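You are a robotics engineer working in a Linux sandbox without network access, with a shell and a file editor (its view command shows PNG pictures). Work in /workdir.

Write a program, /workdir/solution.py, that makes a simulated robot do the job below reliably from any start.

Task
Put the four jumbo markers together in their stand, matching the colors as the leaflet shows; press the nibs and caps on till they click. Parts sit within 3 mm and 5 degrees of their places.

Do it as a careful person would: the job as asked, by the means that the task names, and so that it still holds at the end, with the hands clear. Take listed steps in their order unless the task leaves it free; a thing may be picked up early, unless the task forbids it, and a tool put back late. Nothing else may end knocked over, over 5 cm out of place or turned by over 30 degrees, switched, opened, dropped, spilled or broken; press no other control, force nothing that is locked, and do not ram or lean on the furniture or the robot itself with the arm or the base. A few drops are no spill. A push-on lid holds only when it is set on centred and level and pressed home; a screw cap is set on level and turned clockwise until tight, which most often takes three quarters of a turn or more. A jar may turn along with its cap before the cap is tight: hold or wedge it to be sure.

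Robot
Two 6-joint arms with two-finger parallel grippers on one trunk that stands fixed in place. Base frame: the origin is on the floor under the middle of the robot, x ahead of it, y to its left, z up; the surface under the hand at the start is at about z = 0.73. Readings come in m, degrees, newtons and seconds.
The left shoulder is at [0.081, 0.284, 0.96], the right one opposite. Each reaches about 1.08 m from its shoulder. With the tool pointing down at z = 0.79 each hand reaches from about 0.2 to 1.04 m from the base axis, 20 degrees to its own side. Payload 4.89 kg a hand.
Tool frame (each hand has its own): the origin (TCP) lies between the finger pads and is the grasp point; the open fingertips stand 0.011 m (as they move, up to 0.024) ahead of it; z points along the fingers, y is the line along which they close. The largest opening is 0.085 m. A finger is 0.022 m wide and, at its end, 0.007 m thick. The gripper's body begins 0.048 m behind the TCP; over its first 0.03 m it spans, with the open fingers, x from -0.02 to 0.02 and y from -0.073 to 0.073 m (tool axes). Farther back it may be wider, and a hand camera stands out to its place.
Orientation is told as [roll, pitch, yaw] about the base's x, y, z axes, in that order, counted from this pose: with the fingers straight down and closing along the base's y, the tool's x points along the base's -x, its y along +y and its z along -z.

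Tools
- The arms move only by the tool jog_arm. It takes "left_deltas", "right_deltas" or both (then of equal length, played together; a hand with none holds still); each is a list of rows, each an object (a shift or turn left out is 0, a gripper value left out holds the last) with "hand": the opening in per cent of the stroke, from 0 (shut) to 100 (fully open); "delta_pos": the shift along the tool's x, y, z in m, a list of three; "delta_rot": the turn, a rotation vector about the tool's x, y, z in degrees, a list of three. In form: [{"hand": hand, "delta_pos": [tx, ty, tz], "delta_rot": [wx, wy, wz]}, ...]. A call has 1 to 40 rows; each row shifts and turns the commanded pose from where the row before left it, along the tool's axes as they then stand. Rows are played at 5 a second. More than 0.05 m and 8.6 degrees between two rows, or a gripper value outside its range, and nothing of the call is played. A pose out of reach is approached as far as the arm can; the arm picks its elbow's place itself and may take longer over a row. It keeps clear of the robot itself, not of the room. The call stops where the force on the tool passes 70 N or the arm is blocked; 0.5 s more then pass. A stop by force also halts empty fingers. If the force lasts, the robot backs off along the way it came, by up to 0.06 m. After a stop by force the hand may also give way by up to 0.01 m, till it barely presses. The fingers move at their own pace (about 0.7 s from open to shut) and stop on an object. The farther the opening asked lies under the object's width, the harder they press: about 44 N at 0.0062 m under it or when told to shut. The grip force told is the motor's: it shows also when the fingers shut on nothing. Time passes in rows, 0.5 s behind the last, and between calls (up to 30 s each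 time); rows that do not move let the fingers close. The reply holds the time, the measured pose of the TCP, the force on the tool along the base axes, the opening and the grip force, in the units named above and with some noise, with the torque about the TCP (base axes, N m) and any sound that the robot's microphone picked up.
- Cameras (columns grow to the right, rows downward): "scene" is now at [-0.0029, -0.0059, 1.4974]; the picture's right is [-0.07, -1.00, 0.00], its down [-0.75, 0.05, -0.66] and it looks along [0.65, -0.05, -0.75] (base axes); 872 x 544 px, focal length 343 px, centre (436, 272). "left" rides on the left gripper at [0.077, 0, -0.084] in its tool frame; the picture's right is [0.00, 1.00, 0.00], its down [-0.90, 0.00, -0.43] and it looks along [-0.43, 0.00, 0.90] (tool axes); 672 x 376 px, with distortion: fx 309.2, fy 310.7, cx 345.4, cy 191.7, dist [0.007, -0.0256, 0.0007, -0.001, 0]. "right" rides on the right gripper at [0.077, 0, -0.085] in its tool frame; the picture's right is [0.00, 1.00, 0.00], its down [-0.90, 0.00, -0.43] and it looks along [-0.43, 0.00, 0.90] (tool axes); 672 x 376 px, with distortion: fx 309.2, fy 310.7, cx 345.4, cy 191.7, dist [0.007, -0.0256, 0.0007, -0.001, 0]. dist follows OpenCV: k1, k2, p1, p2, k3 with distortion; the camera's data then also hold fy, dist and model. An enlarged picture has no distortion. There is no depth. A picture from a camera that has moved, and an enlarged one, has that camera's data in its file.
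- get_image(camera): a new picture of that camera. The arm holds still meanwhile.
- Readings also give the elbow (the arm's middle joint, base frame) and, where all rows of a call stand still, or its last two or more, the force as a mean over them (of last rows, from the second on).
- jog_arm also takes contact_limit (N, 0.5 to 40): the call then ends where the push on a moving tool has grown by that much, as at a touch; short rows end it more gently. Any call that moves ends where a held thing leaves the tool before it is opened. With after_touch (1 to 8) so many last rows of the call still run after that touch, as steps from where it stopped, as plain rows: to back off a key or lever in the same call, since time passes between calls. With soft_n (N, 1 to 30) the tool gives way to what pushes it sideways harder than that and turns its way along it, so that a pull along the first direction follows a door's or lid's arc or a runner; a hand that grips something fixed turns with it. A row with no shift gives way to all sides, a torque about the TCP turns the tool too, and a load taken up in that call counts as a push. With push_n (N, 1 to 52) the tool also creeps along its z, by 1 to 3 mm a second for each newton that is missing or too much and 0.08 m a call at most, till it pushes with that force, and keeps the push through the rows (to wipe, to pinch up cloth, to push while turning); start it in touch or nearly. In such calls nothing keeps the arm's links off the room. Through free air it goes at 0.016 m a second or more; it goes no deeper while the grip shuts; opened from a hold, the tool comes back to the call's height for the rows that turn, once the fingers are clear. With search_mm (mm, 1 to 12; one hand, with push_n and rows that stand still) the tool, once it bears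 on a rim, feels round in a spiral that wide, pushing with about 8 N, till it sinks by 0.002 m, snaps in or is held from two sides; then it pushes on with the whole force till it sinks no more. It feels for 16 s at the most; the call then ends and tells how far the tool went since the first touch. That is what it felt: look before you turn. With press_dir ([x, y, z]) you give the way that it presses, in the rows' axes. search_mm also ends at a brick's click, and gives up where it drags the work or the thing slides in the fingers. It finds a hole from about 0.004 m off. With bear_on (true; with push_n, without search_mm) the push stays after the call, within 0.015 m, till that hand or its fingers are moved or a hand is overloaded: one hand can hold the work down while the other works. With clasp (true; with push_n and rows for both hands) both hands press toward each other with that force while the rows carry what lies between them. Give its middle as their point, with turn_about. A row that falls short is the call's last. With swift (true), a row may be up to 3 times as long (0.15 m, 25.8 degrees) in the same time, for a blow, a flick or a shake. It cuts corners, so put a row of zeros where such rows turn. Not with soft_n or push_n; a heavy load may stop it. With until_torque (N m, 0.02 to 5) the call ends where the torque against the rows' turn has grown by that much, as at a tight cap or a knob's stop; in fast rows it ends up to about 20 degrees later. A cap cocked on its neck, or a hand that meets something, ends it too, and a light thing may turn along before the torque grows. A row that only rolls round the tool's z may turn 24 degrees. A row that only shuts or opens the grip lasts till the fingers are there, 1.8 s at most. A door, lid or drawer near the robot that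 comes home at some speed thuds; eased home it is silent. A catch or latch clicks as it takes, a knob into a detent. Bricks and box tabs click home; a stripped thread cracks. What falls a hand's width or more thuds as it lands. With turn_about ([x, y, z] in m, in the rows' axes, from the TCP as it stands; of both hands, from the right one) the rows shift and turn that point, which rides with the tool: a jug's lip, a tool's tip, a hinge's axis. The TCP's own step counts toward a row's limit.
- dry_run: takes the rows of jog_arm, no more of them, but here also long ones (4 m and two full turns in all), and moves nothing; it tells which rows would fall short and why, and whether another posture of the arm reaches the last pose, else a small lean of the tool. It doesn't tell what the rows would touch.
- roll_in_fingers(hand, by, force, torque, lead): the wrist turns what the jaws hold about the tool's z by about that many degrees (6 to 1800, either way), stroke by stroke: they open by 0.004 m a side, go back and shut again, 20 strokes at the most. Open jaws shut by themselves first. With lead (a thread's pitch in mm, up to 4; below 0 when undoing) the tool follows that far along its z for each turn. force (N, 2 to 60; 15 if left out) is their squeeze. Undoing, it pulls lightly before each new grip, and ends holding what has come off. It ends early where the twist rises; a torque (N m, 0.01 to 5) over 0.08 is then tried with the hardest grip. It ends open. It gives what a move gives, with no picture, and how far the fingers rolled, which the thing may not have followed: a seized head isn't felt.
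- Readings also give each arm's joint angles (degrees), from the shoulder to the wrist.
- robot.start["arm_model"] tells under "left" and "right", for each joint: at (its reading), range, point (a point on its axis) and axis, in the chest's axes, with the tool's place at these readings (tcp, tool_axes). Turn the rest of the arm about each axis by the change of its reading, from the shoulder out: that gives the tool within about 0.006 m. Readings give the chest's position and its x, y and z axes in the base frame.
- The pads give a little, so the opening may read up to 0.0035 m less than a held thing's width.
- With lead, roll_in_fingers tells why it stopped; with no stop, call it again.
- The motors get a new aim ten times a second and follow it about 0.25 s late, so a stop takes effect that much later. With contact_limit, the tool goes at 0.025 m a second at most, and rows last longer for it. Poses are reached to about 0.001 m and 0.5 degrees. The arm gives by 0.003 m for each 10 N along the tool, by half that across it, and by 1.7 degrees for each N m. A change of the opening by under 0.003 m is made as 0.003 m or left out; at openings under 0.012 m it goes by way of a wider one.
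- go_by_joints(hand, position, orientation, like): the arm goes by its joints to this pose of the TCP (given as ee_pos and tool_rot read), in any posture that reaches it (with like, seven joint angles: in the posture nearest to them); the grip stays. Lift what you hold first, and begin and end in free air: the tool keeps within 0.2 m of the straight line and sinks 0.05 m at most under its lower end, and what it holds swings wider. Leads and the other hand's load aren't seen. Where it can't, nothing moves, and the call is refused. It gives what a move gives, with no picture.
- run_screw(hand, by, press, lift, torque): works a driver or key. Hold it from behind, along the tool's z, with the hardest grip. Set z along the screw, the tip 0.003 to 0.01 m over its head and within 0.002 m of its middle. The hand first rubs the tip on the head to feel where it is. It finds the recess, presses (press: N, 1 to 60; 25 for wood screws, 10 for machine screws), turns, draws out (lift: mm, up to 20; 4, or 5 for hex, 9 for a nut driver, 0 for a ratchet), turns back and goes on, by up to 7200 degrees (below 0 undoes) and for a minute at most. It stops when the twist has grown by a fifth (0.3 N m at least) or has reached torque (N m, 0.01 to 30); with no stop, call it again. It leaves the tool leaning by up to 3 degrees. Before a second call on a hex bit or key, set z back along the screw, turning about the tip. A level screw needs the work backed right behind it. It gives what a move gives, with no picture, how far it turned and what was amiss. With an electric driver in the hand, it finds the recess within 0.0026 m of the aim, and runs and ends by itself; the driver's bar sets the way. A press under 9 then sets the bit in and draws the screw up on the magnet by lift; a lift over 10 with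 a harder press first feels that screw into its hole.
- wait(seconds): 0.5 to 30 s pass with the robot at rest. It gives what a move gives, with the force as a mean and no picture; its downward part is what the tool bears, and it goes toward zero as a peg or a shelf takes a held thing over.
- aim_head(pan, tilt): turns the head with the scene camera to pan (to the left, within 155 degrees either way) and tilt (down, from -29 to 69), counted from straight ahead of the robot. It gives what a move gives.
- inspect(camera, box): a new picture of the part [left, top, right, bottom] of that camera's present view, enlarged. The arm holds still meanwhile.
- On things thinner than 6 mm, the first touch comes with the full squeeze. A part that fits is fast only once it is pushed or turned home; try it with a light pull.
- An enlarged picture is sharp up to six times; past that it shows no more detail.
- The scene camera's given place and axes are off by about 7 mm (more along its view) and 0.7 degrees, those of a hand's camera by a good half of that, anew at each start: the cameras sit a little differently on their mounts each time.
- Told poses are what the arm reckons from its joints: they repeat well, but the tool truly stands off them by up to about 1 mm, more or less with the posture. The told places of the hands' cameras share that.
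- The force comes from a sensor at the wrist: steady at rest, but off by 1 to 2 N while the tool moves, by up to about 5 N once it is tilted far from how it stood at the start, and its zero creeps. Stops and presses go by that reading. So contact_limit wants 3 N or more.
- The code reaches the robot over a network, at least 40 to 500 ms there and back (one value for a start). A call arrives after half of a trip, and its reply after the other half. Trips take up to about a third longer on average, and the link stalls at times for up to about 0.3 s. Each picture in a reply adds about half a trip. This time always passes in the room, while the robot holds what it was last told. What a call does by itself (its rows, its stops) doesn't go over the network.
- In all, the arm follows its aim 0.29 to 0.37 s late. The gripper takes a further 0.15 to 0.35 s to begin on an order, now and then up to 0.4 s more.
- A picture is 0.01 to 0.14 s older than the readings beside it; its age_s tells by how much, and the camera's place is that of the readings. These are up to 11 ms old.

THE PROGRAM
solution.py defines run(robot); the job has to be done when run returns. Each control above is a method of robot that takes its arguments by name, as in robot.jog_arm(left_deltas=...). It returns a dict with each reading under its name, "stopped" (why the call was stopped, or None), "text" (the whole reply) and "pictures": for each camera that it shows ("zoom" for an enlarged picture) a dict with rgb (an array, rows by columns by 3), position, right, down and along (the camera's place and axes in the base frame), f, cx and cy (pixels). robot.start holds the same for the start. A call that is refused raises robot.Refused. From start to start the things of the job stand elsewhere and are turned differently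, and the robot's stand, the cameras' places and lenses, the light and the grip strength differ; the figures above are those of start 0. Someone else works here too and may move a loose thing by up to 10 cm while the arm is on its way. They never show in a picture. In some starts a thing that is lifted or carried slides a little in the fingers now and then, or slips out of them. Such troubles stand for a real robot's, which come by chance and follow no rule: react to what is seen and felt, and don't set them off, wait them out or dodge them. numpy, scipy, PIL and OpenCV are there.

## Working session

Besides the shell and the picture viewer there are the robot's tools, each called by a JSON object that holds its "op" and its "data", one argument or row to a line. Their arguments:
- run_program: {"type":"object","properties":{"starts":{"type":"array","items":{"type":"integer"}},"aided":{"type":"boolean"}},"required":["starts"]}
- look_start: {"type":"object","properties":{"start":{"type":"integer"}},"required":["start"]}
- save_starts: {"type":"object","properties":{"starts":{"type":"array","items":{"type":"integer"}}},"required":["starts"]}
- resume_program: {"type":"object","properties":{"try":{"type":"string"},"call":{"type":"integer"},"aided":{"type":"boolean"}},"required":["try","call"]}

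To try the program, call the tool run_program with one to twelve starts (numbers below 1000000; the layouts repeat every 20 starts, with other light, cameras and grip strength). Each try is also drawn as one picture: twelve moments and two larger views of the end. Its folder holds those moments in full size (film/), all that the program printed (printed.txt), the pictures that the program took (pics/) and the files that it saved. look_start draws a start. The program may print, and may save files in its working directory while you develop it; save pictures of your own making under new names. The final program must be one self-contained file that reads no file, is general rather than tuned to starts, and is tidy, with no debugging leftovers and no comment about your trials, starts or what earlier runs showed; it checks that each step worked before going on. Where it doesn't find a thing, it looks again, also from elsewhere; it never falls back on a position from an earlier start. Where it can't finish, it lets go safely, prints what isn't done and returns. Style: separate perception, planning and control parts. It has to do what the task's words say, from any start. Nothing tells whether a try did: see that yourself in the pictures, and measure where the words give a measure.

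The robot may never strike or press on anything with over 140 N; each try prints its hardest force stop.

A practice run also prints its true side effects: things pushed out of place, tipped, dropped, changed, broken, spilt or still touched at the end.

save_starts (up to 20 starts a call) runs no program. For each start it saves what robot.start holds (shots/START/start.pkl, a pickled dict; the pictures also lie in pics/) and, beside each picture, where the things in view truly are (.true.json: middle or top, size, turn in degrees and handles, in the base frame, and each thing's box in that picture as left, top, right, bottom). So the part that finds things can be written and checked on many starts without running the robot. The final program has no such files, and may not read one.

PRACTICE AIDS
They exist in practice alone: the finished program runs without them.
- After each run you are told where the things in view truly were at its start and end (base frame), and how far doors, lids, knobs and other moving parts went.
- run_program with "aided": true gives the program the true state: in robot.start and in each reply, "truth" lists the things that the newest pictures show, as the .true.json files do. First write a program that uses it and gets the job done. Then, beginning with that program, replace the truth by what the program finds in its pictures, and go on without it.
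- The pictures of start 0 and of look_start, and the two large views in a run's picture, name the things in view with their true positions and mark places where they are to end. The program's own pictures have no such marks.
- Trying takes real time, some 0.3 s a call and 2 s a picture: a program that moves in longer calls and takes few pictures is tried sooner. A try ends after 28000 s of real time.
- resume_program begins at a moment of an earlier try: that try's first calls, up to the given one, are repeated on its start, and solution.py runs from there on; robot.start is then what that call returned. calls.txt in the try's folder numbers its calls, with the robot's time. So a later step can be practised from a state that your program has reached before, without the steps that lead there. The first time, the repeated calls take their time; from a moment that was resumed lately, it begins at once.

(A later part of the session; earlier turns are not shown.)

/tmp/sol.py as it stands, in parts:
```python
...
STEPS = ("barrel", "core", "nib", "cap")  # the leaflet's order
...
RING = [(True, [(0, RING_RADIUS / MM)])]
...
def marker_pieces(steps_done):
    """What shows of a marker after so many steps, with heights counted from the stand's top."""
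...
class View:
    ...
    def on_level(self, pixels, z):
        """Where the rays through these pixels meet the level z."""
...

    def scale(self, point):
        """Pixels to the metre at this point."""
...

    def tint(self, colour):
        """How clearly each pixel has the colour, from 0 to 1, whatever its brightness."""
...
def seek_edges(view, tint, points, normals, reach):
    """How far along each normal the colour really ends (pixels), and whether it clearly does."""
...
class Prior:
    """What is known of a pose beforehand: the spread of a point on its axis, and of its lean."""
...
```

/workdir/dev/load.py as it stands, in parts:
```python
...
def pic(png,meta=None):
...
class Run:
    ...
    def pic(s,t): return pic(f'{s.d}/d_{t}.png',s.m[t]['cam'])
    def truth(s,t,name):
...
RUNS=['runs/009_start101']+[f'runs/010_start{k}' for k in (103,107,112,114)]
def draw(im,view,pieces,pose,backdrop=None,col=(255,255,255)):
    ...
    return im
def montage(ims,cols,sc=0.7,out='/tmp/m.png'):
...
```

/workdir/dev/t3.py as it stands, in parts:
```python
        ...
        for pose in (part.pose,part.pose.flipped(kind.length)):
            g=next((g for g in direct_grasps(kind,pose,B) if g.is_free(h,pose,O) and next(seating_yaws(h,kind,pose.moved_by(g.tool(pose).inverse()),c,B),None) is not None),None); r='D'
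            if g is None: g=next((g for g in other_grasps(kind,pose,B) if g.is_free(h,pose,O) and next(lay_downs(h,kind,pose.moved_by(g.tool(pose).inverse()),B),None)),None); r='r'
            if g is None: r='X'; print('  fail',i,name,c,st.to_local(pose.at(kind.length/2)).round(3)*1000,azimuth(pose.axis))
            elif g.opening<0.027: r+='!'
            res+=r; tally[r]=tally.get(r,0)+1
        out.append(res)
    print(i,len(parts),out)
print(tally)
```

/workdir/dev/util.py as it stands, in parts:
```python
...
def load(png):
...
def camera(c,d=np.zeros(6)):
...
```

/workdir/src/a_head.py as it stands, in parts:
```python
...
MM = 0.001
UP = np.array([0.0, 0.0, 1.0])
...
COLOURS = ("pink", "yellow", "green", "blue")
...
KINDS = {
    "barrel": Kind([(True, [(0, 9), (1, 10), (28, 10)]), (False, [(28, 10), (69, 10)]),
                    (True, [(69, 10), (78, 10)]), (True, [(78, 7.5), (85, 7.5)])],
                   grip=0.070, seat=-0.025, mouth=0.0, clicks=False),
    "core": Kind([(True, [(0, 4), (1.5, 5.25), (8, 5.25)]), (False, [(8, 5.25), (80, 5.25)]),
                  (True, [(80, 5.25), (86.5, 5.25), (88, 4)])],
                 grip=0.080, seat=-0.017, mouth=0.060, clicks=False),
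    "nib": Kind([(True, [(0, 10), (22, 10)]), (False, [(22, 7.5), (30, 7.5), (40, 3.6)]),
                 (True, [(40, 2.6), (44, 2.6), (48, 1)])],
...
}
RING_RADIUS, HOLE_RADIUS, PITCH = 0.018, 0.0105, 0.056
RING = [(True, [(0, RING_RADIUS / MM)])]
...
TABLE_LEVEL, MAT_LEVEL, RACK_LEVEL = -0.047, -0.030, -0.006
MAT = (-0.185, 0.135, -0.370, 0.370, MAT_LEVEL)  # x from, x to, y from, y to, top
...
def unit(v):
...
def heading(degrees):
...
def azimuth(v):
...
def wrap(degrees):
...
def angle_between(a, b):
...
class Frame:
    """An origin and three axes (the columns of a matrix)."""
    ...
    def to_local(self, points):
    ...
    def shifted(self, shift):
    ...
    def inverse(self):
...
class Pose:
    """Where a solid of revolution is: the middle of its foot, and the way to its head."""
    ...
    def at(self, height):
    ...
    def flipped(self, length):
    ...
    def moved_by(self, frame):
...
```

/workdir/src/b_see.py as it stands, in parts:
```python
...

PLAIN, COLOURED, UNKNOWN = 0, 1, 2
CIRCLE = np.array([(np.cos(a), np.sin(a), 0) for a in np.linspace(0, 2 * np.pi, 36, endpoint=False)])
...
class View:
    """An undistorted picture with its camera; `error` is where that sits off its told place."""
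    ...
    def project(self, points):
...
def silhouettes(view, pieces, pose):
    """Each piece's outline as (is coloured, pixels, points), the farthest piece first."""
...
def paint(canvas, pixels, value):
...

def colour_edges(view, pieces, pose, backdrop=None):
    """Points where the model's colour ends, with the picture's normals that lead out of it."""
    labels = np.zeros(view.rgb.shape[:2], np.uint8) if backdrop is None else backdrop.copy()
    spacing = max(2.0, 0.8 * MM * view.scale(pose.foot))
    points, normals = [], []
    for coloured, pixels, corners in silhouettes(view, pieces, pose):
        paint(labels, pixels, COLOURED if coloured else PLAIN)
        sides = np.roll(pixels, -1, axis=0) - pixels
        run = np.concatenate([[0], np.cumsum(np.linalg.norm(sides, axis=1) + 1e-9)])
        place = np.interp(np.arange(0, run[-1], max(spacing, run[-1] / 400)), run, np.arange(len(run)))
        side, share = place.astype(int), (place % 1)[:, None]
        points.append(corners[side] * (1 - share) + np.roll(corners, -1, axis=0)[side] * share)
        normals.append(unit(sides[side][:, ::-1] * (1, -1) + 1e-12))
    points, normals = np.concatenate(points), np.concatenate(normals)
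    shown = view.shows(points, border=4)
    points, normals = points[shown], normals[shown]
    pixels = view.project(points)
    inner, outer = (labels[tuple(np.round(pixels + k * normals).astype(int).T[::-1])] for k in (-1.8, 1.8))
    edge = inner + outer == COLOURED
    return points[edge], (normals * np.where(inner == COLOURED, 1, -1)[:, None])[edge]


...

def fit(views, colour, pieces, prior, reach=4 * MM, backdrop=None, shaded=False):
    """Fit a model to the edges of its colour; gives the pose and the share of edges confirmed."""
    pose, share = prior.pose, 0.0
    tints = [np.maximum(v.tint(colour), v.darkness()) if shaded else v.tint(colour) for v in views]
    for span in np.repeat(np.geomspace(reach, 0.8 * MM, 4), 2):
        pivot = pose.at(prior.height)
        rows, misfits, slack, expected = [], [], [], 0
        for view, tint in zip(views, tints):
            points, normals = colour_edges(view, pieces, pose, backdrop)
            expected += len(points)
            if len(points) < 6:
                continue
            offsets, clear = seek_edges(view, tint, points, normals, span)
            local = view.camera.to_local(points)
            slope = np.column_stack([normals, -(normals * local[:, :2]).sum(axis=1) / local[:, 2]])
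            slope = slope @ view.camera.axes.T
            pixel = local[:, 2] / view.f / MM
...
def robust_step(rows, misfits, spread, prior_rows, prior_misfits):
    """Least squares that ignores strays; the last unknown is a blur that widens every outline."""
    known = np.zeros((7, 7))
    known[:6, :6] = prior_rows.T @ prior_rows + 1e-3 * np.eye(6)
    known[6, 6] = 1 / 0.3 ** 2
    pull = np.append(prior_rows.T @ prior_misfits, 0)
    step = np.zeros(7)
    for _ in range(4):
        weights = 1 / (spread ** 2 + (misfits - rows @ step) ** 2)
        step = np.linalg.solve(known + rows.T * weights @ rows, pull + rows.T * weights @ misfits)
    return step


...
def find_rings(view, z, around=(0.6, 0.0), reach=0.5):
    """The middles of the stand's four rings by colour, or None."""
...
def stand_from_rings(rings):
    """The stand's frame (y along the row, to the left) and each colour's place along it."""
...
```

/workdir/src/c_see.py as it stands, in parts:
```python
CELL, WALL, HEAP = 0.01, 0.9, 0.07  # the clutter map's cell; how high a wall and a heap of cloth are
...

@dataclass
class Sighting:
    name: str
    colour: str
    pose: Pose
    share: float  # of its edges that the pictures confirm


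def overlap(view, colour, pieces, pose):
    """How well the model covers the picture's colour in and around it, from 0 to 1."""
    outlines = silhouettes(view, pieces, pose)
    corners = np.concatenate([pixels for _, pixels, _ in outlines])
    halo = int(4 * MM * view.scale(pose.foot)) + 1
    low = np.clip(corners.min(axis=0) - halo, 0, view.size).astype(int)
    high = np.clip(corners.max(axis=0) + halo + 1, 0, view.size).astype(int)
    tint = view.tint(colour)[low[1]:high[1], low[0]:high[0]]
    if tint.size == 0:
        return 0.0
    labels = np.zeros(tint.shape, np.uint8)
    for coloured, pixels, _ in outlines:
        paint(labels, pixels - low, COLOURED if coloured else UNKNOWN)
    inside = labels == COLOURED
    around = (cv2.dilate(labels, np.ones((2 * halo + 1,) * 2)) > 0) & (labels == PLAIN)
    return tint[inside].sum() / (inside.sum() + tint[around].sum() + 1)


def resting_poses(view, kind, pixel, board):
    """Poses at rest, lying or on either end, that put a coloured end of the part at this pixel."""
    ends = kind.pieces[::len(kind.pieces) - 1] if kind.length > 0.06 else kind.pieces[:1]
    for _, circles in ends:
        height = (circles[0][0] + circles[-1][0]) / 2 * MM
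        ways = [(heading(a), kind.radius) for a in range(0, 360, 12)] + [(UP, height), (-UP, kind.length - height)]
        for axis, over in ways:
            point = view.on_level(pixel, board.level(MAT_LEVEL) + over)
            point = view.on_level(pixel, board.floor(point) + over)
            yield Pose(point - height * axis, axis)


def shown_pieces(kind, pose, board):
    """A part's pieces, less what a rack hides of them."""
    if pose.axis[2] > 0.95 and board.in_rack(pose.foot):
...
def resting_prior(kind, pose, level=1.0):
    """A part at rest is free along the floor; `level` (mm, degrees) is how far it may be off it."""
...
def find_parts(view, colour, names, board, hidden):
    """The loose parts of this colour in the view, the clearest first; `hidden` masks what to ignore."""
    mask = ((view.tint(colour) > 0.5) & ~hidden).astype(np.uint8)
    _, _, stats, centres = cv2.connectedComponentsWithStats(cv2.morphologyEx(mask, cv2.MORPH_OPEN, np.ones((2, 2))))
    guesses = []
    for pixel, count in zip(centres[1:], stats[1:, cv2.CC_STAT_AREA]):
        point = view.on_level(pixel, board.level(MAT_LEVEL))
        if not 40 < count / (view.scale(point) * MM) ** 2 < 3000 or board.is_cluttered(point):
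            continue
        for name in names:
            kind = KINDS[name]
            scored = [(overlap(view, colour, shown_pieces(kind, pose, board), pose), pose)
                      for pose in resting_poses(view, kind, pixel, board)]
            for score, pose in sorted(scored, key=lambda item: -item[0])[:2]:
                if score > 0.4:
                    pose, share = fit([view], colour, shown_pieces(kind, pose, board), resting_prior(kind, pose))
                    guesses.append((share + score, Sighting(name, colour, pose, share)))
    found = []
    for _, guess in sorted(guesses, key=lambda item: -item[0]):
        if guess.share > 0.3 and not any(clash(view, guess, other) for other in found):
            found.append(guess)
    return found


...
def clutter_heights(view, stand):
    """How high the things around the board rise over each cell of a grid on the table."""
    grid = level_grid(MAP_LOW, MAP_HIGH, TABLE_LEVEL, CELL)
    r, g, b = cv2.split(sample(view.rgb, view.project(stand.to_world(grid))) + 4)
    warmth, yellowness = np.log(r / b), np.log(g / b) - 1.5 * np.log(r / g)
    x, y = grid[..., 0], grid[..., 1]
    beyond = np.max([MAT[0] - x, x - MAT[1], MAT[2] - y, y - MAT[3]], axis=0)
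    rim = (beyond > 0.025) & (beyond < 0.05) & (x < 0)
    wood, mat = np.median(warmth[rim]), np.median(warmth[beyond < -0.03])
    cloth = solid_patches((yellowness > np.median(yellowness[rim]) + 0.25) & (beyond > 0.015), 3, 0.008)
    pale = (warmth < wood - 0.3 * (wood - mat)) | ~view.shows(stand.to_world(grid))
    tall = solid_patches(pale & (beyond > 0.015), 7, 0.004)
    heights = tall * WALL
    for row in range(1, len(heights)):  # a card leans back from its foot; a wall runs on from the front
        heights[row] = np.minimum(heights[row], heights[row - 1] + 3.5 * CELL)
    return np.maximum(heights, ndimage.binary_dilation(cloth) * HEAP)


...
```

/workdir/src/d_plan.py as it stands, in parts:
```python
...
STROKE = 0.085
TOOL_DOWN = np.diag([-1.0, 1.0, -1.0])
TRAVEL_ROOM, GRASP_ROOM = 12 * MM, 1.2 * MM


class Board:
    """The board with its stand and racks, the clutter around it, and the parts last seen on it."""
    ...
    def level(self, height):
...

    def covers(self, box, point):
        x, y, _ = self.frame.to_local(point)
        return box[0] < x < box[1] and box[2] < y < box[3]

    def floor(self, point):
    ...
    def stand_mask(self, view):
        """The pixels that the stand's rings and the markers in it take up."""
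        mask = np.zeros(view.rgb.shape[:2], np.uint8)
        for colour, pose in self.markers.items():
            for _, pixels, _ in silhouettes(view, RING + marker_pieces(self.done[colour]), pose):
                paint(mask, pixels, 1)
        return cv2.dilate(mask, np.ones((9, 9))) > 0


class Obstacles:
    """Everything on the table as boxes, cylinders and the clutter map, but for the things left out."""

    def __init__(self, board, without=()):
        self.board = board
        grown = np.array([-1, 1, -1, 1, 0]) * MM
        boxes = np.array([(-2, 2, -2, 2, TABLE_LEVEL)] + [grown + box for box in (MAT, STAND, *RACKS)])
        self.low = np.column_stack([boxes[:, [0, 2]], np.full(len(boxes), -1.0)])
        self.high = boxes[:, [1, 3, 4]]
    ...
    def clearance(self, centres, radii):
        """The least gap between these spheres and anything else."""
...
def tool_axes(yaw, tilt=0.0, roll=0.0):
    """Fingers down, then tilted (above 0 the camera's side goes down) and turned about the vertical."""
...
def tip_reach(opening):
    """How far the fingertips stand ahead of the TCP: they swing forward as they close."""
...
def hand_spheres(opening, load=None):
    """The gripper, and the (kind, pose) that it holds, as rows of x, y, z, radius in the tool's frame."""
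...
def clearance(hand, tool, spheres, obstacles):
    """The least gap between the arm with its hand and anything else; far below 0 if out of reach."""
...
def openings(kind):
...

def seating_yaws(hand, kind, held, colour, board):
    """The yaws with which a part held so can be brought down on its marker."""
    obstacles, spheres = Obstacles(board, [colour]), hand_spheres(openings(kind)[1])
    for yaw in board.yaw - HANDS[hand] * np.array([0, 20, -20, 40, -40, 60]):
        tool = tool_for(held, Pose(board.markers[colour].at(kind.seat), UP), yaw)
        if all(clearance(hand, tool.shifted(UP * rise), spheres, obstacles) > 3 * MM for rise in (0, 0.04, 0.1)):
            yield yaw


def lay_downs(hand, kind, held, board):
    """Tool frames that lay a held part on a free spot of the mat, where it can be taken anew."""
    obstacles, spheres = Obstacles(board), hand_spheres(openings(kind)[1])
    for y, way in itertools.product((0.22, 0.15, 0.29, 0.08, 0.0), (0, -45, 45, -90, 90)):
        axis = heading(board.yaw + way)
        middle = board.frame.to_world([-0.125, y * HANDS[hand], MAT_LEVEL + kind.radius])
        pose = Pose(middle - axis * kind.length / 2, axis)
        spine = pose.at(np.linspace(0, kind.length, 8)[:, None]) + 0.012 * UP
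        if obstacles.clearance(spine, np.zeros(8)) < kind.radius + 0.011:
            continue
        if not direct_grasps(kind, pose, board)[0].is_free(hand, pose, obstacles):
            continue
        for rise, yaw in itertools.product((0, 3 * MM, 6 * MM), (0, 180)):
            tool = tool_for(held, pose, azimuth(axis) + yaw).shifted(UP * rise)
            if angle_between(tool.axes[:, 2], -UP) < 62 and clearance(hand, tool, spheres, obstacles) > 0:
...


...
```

View /tmp/m.png

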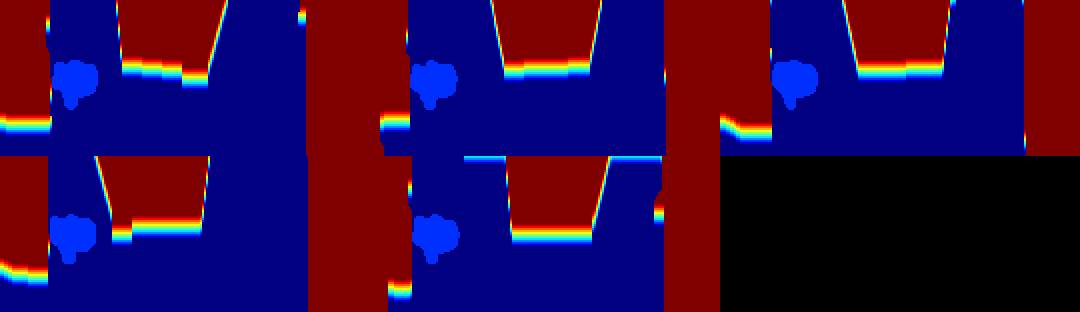

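```bash
cd /workdir && python - <<'E'
s=open('src/d_plan.py').read()
i=s.index('@dataclass\nclass Grasp'); j=s.index('def seating_yaws')
s=s[:i]+'''@dataclass
class Grasp:
    """A way to take a part, told relative to the part so that it can follow a better measurement."""
    kind: Kind
    width: float  # of the part between the pads
    play: float  # how much wider the fingers open
    height: float  # of the point on the part's axis that the pads take
    depth: float  # how far below that point they reach
    yaw: float  # from the part's own azimuth; for a standing part, from the base's x
    tilt: float = 0.0
    roll: float = 0.0
    aside: float = 0.0  # along the tool's x

    @property
    def opening(self):
        return self.width + self.play

    def tool(self, pose):
        standing = abs(pose.axis[2]) > 0.9
        yaw = self.yaw + (0 if standing else azimuth(pose.axis))
        lowest = np.array([0.011 * np.clip(self.tilt / 20, -1, 1) + self.aside, 0, tip_reach(self.width)])
        axes = tool_axes(yaw, self.tilt, self.roll)
        return Frame(pose.at(self.height) - axes @ (lowest + self.depth * UP @ tool_axes(0, self.tilt)), axes)

    def ready(self, pose):
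        """Where the hand waits above the part."""
        above = max(pose.foot[2], pose.at(self.kind.length)[2]) - pose.at(self.height)[2]
        return self.tool(pose).shifted(UP * max(0.045, above + 0.03))

    def held(self, pose, tool):
        """The part's pose in the tool's frame, once the pads have centred it."""
        pose = pose.moved_by(tool.inverse())
        axis = unit(pose.axis * ((0, 1, 0) if abs(pose.axis[1]) > 0.7 else (1, 0, 1)))
        return Pose(pose.at(self.height) * (1, 0, 1) - self.height * axis, axis)

    def is_free(self, hand, pose, obstacles):
        tool, spheres = self.tool(pose), hand_spheres(self.opening)
        return all(clearance(hand, tool.shifted(UP * rise), spheres, obstacles) > GRASP_ROOM
                   for rise in (0, 0.005, 0.012, 0.02, 0.03, 0.045))


def direct_grasps(kind, pose, board):
    """Grasps from which the part can be set upright on its marker, the best first."""
    width, lean = 2 * kind.radius, angle_between(pose.axis, UP)
    if pose.axis[2] > 0.9:
        return [Grasp(kind, width, play, max(kind.grip, 0.014), 0.01, board.yaw + yaw)
                for play in PLAYS for yaw in (0, 30, -30, 60, -60, 90, -90)]
    return [Grasp(kind, width, play, kind.grip, kind.radius - 2 * MM, yaw, hold - lean)
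            for play in PLAYS for yaw in (0, 6, -6) for hold in (45, 55, 35, 62) if abs(hold - lean) < 60]


def other_grasps(kind, pose, board):
    """Grasps that only serve to lay the part down where there is more room, the best first."""
    width, depth = 2 * kind.radius, kind.radius - 2 * MM
    if abs(pose.axis[2]) > 0.9:
        return [Grasp(kind, width, play, kind.length / 2, 0.008, board.yaw + yaw, tilt)
                for play in PLAYS for tilt in (-55, 35) for yaw in range(-120, 121, 30)]
    widest = [h * MM for _, circles in kind.pieces for h, r in circles if r * MM == kind.radius]
    spots = [(width, np.interp(share, (0, 1), (widest[0], widest[-1]))) for share in (0.5, 0.25, 0.75, 0, 1)]
    spots += [(2 * NECK_RADIUS, NECK[0] + 0.012)] if kind is KINDS["nib"] else []
    sides = [Grasp(kind, across, play, height, 3.5 * MM if roll else depth, yaw, tilt, roll)
             for rolls in ((0,), (13, -13)) for across, height in spots for play in PLAYS
             for tilt in (0, -25, 25, -45) for roll in rolls for yaw in (0, 180)]
    ends = [Grasp(kind, kind.length, play, kind.length / 2, depth, yaw, aside=aside * MM)
            for play in PLAYS for aside in (0, 4, -4) for yaw in (90, -90) if kind.length + play < STROKE]
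    return sides + ends


def tool_for(held, goal, yaw):
    """The tool frame that brings a part held so (in the tool's frame) to the goal pose."""
    in_hand = np.degrees(np.arctan2(-held.axis[0], -held.axis[2]))
    wanted = np.degrees(np.arctan2(goal.axis @ heading(yaw), goal.axis[2]))
    axes = tool_axes(yaw, wrap(in_hand - wanted) if abs(held.axis[1]) < 0.7 else 0)
    axes = Rotation.align_vectors([goal.axis], [axes @ held.axis])[0].as_matrix() @ axes
    return Frame(goal.foot - axes @ held.foot, axes)


'''+s[j:]
s=s.replace("hand_spheres(openings(kind)[1])\n    for yaw in board","hand_spheres(2 * kind.radius + PLAYS[0])\n    for yaw in board")
s=s.replace("def lay_downs(hand, kind, held, board):","def lay_downs(hand, grasp, held, board):").replace("obstacles, spheres = Obstacles(board), hand_spheres(openings(kind)[1])","kind, obstacles, spheres = grasp.kind, Obstacles(board), hand_spheres(grasp.opening)")
s=s.replace("TRAVEL_ROOM, GRASP_ROOM = 12 * MM, 1.2 * MM","TRAVEL_ROOM, GRASP_ROOM = 12 * MM, 1.2 * MM\nPLAYS = (14 * MM, 9 * MM, 5.5 * MM)  # how much wider than a part the fingers open, the roomiest first")
open('src/d_plan.py','w').write(s)
s=open('src/a_head.py').read()
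s=s.replace("RING_RADIUS, HOLE_RADIUS","NECK, NECK_RADIUS = (0.022, 0.030), 0.0075  # the nib's white neck above its sleeve\nRING_RADIUS, HOLE_RADIUS",1)
open('src/a_head.py','w').write(s)
s=open('src/c_see.py').read()
s=s.replace("return np.maximum(heights, ndimage.binary_dilation(cloth) * HEAP)","return np.maximum(heights, np.minimum(1.5 * CELL * ndimage.distance_transform_edt(cloth), HEAP))")
open('src/c_see.py','w').write(s)
s=open('dev/t3.py').read()
s=s.replace("pose.moved_by(g.tool(pose).inverse())","g.held(pose,g.tool(pose))").replace("lay_downs(h,kind,","lay_downs(h,g,").replace("elif g.opening<0.027: r+='!'","else: r+='!'*(g.play<0.006)+'R'*(g.roll!=0)+'E'*(g.width>0.03)+'N'*(g.width<0.018)").replace("    print(i,len(parts),out)\n","")
open('dev/t3.py','w').write(s)
E
time python dev/t3.py
```

```text
  fail 12 nib blue [169. 302. -37.] -10.999999999999998
  fail 12 nib blue [169. 302. -37.] 169.0
  fail 13 nib blue [102. 232. -20.] 63.0
  fail 16 nib blue [102. 256. -20.] -57.0
{'D': 226, 'r': 64, 'rE': 6, 'r!': 7, 'r!N': 1, 'D!': 3, 'rN': 5, 'X': 4, 'rR': 2, 'rRN': 1, 'r!R': 1}
real	0m9.548s
user	0m9.462s
sys	0m0.243s
```

```bash
cd /workdir && python - <<'E'
s=open('src/b_see.py').read()
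s=s.replace('''def colour_edges(view, pieces, pose, backdrop=None):
    """Points where the model's colour ends, with the picture's normals that lead out of it."""
    labels = np.zeros(view.rgb.shape[:2], np.uint8) if backdrop is None else backdrop.copy()
''','''def cover(view, solids, corners=()):
    """The pixels taken up by these (pieces, pose) and by the hulls of these sets of corners."""
    mask = np.zeros(view.rgb.shape[:2], np.uint8)
    for pieces, pose in solids:
        for _, pixels, _ in silhouettes(view, pieces, pose):
            paint(mask, pixels, 1)
    for points in corners:
        paint(mask, cv2.convexHull(view.project(points).astype(np.float32))[:, 0], 1)
    return cv2.dilate(mask, np.ones((7, 7))) > 0


def colour_edges(view, pieces, pose, ignore=None):
    """Points where the model's colour ends, with the picture's normals that lead out of it."""
    labels = np.zeros(view.rgb.shape[:2], np.uint8)
''')
s=s.replace('''    edge = inner + outer == COLOURED
''','''    edge = inner != outer
    if ignore is not None:
        edge &= ~ignore[tuple(np.round(pixels).astype(int).T[::-1])]
''')
s=s.replace("backdrop=None, shaded","ignore=None, shaded").replace("pose, backdrop)","pose, ignore)")
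s=s.replace("weights = 1 / (spread ** 2 + (misfits - rows @ step) ** 2)","weights = min(1, 30 / len(rows)) / (spread ** 2 + (misfits - rows @ step) ** 2)")
s=s.replace("PLAIN, COLOURED, UNKNOWN = 0, 1, 2","PLAIN, COLOURED, PALE = 0, 1, 2")
open('src/b_see.py','w').write(s)
s=open('src/c_see.py').read()
s=s.replace("UNKNOWN","PALE")
open('src/c_see.py','w').write(s)
s=open('src/d_plan.py').read()
i=s.index("        mask = np.zeros(view.rgb"); j=s.index("class Obstacles")
s=s[:i]+"        return cover(view, [(RING + marker_pieces(self.done[c]), pose) for c, pose in self.markers.items()])\n\n\n"+s[j:]
open('src/d_plan.py','w').write(s)
E
cat > dev/t4.py <<'E'
from load import *
import pickle
E=pickle.load(open('/tmp/E.pkl','rb')); ims=[]; data=[]
for d in RUNS:
    R=Run(d); v=View(R.pic('scene')); st,sl=stand_from_rings(find_rings(v,0.777)); H=clutter_heights(v,st)
    for h,name in (('left','nib'),('right','cap')):
        e,s2,sl=E[d,h]; B=Board(s2,sl,H)
        for c in ('yellow','blue'):
            if f'{c}_{name}_A' not in R.m: continue
            V=[View(R.pic(f'{c}_{name}_{k}'),e) for k in 'AB']; t0=time.time()
            F=find_parts(V[0],c,STEPS,B,B.stand_mask(V[0])); dt=time.time()-t0
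            f=[x for x in F if x.name==name]; T=R.truth(f'{c}_{name}_A',f'{c} jumbo {name}')
            if not f: print(d,c,name,'NONE',[(x.name,round(x.share,2)) for x in F]); ims.append(V[0].picture['rgb']); continue
            K=KINDS[name]; p,sh=fit(V,c,K.pieces,resting_prior(K,f[0].pose,5)); data.append((name,c,V,p))
            print(d[-3:],c,name,[(x.name,round(x.share,2)) for x in F],round(sh,2),(p.at(K.length/2)-T['centre'])*1000,'z',round((p.at(K.grip)[2]-B.floor(p.foot))*1000,1),'el',round(90-angle_between(p.axis,UP),1),round(azimuth(p.axis)),round(dt,2))
            if d[-3:] in('101','112'):
                for v in V: ims.append(draw(v.picture['rgb'].copy(),v,K.pieces,p))
montage(ims[:16],4,0.56)
E
python dev/t4.py
```

```text
101 yellow nib [('nib', np.float64(0.73))] 0.76 [0.07 1.78 0.55] z 9.9 el 0.2 -77 0.14
101 blue nib [('nib', np.float64(0.74))] 0.76 [0.12 1.68 0.24] z 9.4 el 1.4 110 0.13
101 yellow cap [('cap', np.float64(1.0))] 1.0 [-0.6   1.86 -1.02] z 9.5 el 0.0 138 0.14
101 blue cap [('cap', np.float64(1.0))] 0.88 [-0.44  1.47 -0.97] z 9.6 el 0.4 118 0.14
103 yellow nib [('nib', np.float64(0.67))] 0.76 [-0.81 -0.8   0.96] z 10.2 el 0.7 87 0.14
runs/010_start103 blue nib NONE [('core', np.float64(0.49))]
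103 yellow cap [('cap', np.float64(1.0))] 0.96 [-0.27 -2.51 -1.79] z 9.1 el -0.8 -113 0.14
103 blue cap [('cap', np.float64(1.0))] 0.97 [-0.73 -2.48 -0.5 ] z 10.5 el 3.3 123 0.14
runs/010_start107 yellow nib NONE [('barrel', np.float64(0.54))]
107 blue nib [('nib', np.float64(0.73))] 0.74 [-0.8  -0.54  0.58] z 10.1 el -0.2 40 0.13
107 yellow cap [('cap', np.float64(1.0))] 1.0 [-0.45 -2.69 -1.85] z 8.8 el 1.2 -58 0.13
107 blue cap [('cap', np.float64(1.0))] 0.94 [-1.16 -1.79 -0.66] z 9.9 el -1.1 113 0.14
112 yellow nib [('nib', np.float64(0.72))] 0.81 [1.5  1.17 1.54] z 10.4 el 2.0 -142 0.14
112 blue nib [('nib', np.float64(0.71))] 0.76 [1.22 1.51 0.42] z 9.5 el 0.9 -101 0.13
112 yellow cap [('cap', np.float64(1.0))] 1.0 [ 0.7   0.96 -0.6 ] z 9.6 el -0.1 28 0.13
112 blue cap [('cap', np.float64(1.0))] 0.95 [ 0.86  1.62 -0.87] z 9.3 el 0.4 132 0.13
114 yellow nib [('nib', np.float64(0.72))] 0.75 [-1.    0.07  0.76] z 10.3 el -1.4 11 0.24
114 blue nib [('nib', np.float64(0.74))] 0.65 [-0.04  0.37  0.08] z 9.0 el 1.2 120 0.13
114 yellow cap [('cap', np.float64(1.0))] 1.0 [-0.89 -0.16 -0.37] z 9.9 el -0.9 -60 0.14
114 blue cap [('cap', np.float64(1.0))] 1.0 [-1.69 -0.1  -0.47] z 26.8 el 2.1 122 0.14
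```

View /tmp/m.png

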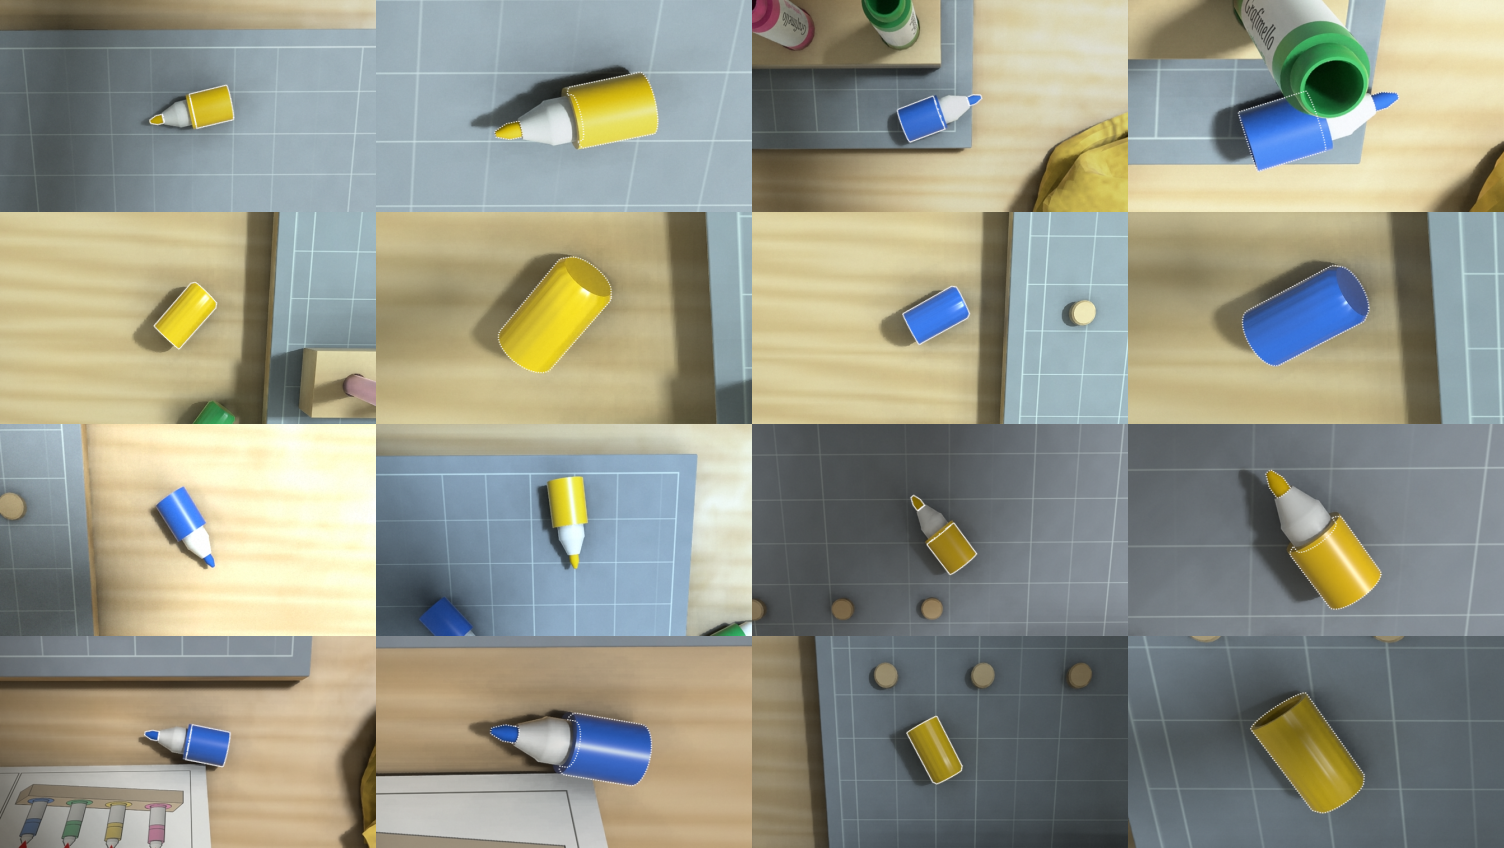

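```bash
cd /workdir && python - <<'E'
s=open('src/c_see.py').read()
s=s.replace('''    mask = ((view.tint(colour) > 0.5) & ~hidden).astype(np.uint8)
    _, _, stats, centres = cv2.connectedComponentsWithStats(cv2.morphologyEx(mask, cv2.MORPH_OPEN, np.ones((2, 2))))
''','''    glint = 2 * int(2.5 * MM * view.scale(view.on_level(view.size / 2, board.level(MAT_LEVEL)))) + 1
    mask = cv2.morphologyEx(((view.tint(colour) > 0.5) & ~hidden).astype(np.uint8), cv2.MORPH_OPEN, np.ones((3, 3)))
    _, _, stats, centres = cv2.connectedComponentsWithStats(cv2.morphologyEx(mask, cv2.MORPH_CLOSE, np.ones((glint,) * 2)))
''')
s=s.replace('''        for axis, over in ways:
            point = view.on_level(pixel, board.level(MAT_LEVEL) + over)
            point = view.on_level(pixel, board.floor(point) + over)
            yield Pose(point - height * axis, axis)
''','''        for (axis, over), level in itertools.product(ways, (MAT_LEVEL, TABLE_LEVEL)):
            point = view.on_level(pixel, board.level(level) + over)
            if board.covers(MAT, point, 0.012 if level == MAT_LEVEL else 0) == (level == MAT_LEVEL):
                yield Pose(point - height * axis, axis)
''')
open('src/c_see.py','w').write(s)
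s=open('src/d_plan.py').read()
s=s.replace('''    def covers(self, box, point):
        x, y, _ = self.frame.to_local(point)
        return box[0] < x < box[1] and box[2] < y < box[3]
''','''    def covers(self, box, point, margin=0.0):
        x, y, _ = self.frame.to_local(point)
        return max(box[0] - x, x - box[1], box[2] - y, y - box[3]) < margin
''')
open('src/d_plan.py','w').write(s)
s=open('src/a_head.py').read()
s=s.replace("[(0, 10), (22, 10)]), (False, [(22, 7.5)","[(0, 10), (24, 10)]), (False, [(24, 7.5)")
open('src/a_head.py','w').write(s)
E
cat > dev/t5.py <<'E'
from load import *
import pickle
from scipy.optimize import minimize
E=pickle.load(open('/tmp/E.pkl','rb'))
def resid(V,c,pieces,p):
    out=[]
    for v in V:
        P,n=colour_edges(v,pieces,p)
        if len(P)<6: continue
        o,cl=seek_edges(v,v.tint(c),P,n,0.002)
        d=P-p.foot; h=d@p.axis; r=np.linalg.norm(d-h[:,None]*p.axis,axis=1)
        ax=v.project(P+0.001*p.axis)-v.project(P); along=(unit(ax)*n).sum(1); k=np.linalg.norm(ax,axis=1)
        sc=v.f/v.camera.to_local(P)[:,2]/1000
        out.append(np.c_[h*1000,r*1000,along,o/sc,o/k/np.where(abs(along)>.3,along,1)][cl])
    return np.concatenate(out)
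def report(name,A):
    A=np.concatenate(A); print(name)
    e=A[abs(A[:,2])>0.85]
    for key in sorted(set(map(tuple,np.round(e[:,:2],0)))):
        m=e[(np.round(e[:,:2],0)==key).all(1)]
        if len(m)>25: print('   end h,r',np.array(key),len(m),'dh',np.percentile(m[:,4],[25,50,75]))
    s=A[abs(A[:,2])<0.3]
    for key in sorted(set(zip(np.round(s[:,0]/4)*4,np.round(s[:,1])))):
        m=s[(np.round(s[:,0]/4)*4==key[0])&(np.round(s[:,1])==key[1])]
        if len(m)>25: print('   side h,r',np.array(key),len(m),'dr',round(np.median(m[:,3]),2),end=';')
    print()
acc={k:[] for k in STEPS}; ims=[]
for d in RUNS:
    R=Run(d); v=View(R.pic('scene')); st,sl=stand_from_rings(find_rings(v,0.777)); H=clutter_heights(v,st)
    for h,name,up in (('left','nib','barrel'),('right','cap','core')):
        e,s2,sl=E[d,h]; B=Board(s2,sl,H)
        for c in ('yellow','blue'):
            V=[View(R.pic(f'{c}_{name}_{k}'),e) for k in 'AB']; K=KINDS[name]
            f=[x for x in find_parts(V[0],c,STEPS,B,B.stand_mask(V[0])) if x.name==name]
            if not f: print('none',d,c,name); continue
            o=[fit(V,c,K.pieces,resting_prior(K,q,1)) for q in ([f[0].pose]+[f[0].pose.flipped(K.length)]*(name=='cap'))]
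            print(round(f[0].share,2),[round(x[1],2) for x in o],end=' ')
            p=max(o,key=lambda x:x[1])[0]; acc[name].append(resid(V,c,K.pieces,p))
        ys=[]
        for c in COLOURS:
            t=f'{c}_{up}_H'; v=View(R.pic(t),e); T=R.tool(t,h); K=KINDS[up]; z={'barrel':0.075,'core':0.088}[up]
            p0=Pose(np.array([0,0,z]),-UP).moved_by(T)
            p,sh=fit([v],c,K.pieces,Prior(p0,(1,3,1),(1,1,1),z-0.01,T.axes),shaded=False); q=p.moved_by(T.inverse())
            ys.append([*(q.at(z-0.01)*1000-[0,0,10]),*np.degrees(q.axis[:2]),sh]); acc[up].append(resid([v],c,K.pieces,p))
            if c in('yellow','blue') and d[-3:] in ('101','103','107'): ims.append(draw(v.picture['rgb'].copy(),v,K.pieces,p))
        print(d[-3:],up,np.mean(ys,0),np.std(ys,0))
for k in acc: report(k,acc[k])
montage(ims[:12],4,0.56)
E
python dev/t5.py | sed 's/np.float64//g'
```

```text
0.99 [(0.97)] 0.99 [(0.91)] 101 barrel [-1.63  1.45  0.09 -0.21 -0.38  0.87] [0.22 0.08 0.2  0.17 0.27 0.02]
1.0 [(1.0), (0.92)] 1.0 [(0.88), (0.85)] 101 core [ 0.11  2.03  0.24  0.28 -0.22  0.78] [0.14 0.14 0.2  0.17 0.19 0.03]
0.99 [(0.99)] 0.95 [(0.91)] 103 barrel [-0.86 -1.61  1.11 -0.52 -0.36  0.92] [0.09 0.18 0.29 0.1  0.22 0.04]
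1.0 [(0.96), (0.9)] 1.0 [(0.96), (0.86)] 103 core [-0.04 -2.56 -0.18  0.03 -0.04  0.7 ] [0.46 0.13 0.4  0.21 0.11 0.08]
0.95 [(0.96)] 1.0 [(0.99)] 107 barrel [-1.2  -0.73 -0.18 -0.5   0.15  0.91] [0.37 0.19 0.42 0.17 0.53 0.03]
1.0 [(1.0), (0.9)] 1.0 [(0.93), (0.76)] 107 core [ 0.67 -1.42  0.35  0.19  0.34  0.76] [0.3  0.12 0.27 0.1  0.14 0.03]
1.0 [(0.94)] 0.86 [(0.88)] 112 barrel [-2.5   0.9  -0.71 -0.56 -0.42  0.78] [0.15 0.21 0.21 0.05 0.34 0.09]
1.0 [(1.0), (0.91)] 1.0 [(0.95), (0.87)] 112 core [-0.39  0.79 -0.39  0.31 -0.21  0.77] [0.34 0.15 0.26 0.12 0.28 0.07]
0.99 [(0.98)] 0.98 [(0.87)] 114 barrel [-0.91  0.46  0.52 -0.38 -0.    0.74] [0.23 0.26 0.36 0.17 0.57 0.18]
1.0 [(1.0), (0.9)] 1.0 [(1.0), (0.93)] 114 core [0.71 0.48 0.41 0.06 0.14 0.73] [0.25 0.28 0.37 0.07 0.32 0.05]
barrel
   end h,r [ 1. 10.] 266 dh [-0.37 -0.26 -0.18]
   end h,r [28. 10.] 318 dh [0.3  0.38 0.45]
   end h,r [69. 10.] 450 dh [-0.    0.06  0.13]
   end h,r [85.  7.] 52 dh [-0.52 -0.37 -0.27]
   side h,r [ 0. 10.] 139 dr -0.02;   side h,r [ 4. 10.] 93 dr -0.06;   side h,r [ 8. 10.] 102 dr -0.07;   side h,r [12. 10.] 93 dr -0.05;   side h,r [16. 10.] 97 dr -0.03;   side h,r [20. 10.] 49 dr 0.0;   side h,r [68. 10.] 441 dr -0.15;   side h,r [72. 10.] 220 dr -0.14;   side h,r [76. 10.] 262 dr 0.58;   side h,r [80. 10.] 70 dr 0.38;   side h,r [84.  7.] 100 dr -0.32;   side h,r [84.  8.] 30 dr -0.31;
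core
   end h,r [1. 5.] 79 dh [-0.44 -0.4  -0.36]
   end h,r [2. 5.] 66 dh [-0.44 -0.41 -0.36]
   end h,r [8. 5.] 148 dh [0.37 0.43 0.5 ]
   end h,r [80.  5.] 250 dh [-0.76 -0.61 -0.45]
   end h,r [86.  5.] 38 dh [0.02 0.21 0.37]
   end h,r [87.  5.] 92 dh [0.02 0.29 0.45]
   end h,r [88.  4.] 168 dh [0.26 0.37 0.47]
   side h,r [0. 5.] 66 dr 0.04;   side h,r [80.  5.] 356 dr -0.54;   side h,r [84.  5.] 209 dr -0.63;   side h,r [88.  5.] 109 dr -0.86;
nib
   end h,r [-0. 10.] 484 dh [-0.09 -0.01  0.07]
   end h,r [24.  7.] 234 dh [-0.06  0.02  0.07]
   end h,r [24. 10.] 402 dh [-0.1  -0.03  0.05]
   end h,r [40.  3.] 71 dh [0.1  0.38 0.5 ]
   end h,r [40.  4.] 109 dh [-0.05  0.05  0.14]
   end h,r [48.  1.] 49 dh [-0.11 -0.04  0.03]
   side h,r [ 0. 10.] 110 dr -0.11;   side h,r [ 4. 10.] 196 dr -0.06;   side h,r [ 8. 10.] 198 dr -0.03;   side h,r [12. 10.] 197 dr -0.04;   side h,r [16. 10.] 198 dr -0.03;   side h,r [20. 10.] 189 dr -0.05;   side h,r [24. 10.] 103 dr -0.08;   side h,r [40.  3.] 65 dr -0.07;   side h,r [44.  3.] 102 dr -0.05;
cap
   end h,r [-0. 10.] 468 dh [-0.11 -0.05  0.03]
   end h,r [34.  8.] 403 dh [-0.01  0.07  0.14]
   side h,r [ 0. 10.] 113 dr -0.08;   side h,r [ 4. 10.] 197 dr -0.05;   side h,r [ 8. 10.] 195 dr -0.06;   side h,r [12. 10.] 192 dr -0.06;   side h,r [16. 10.] 198 dr -0.05;   side h,r [20. 10.] 193 dr -0.05;   side h,r [24. 10.] 200 dr -0.04;   side h,r [28. 10.] 193 dr -0.07;   side h,r [32. 10.] 112 dr -0.12;
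```

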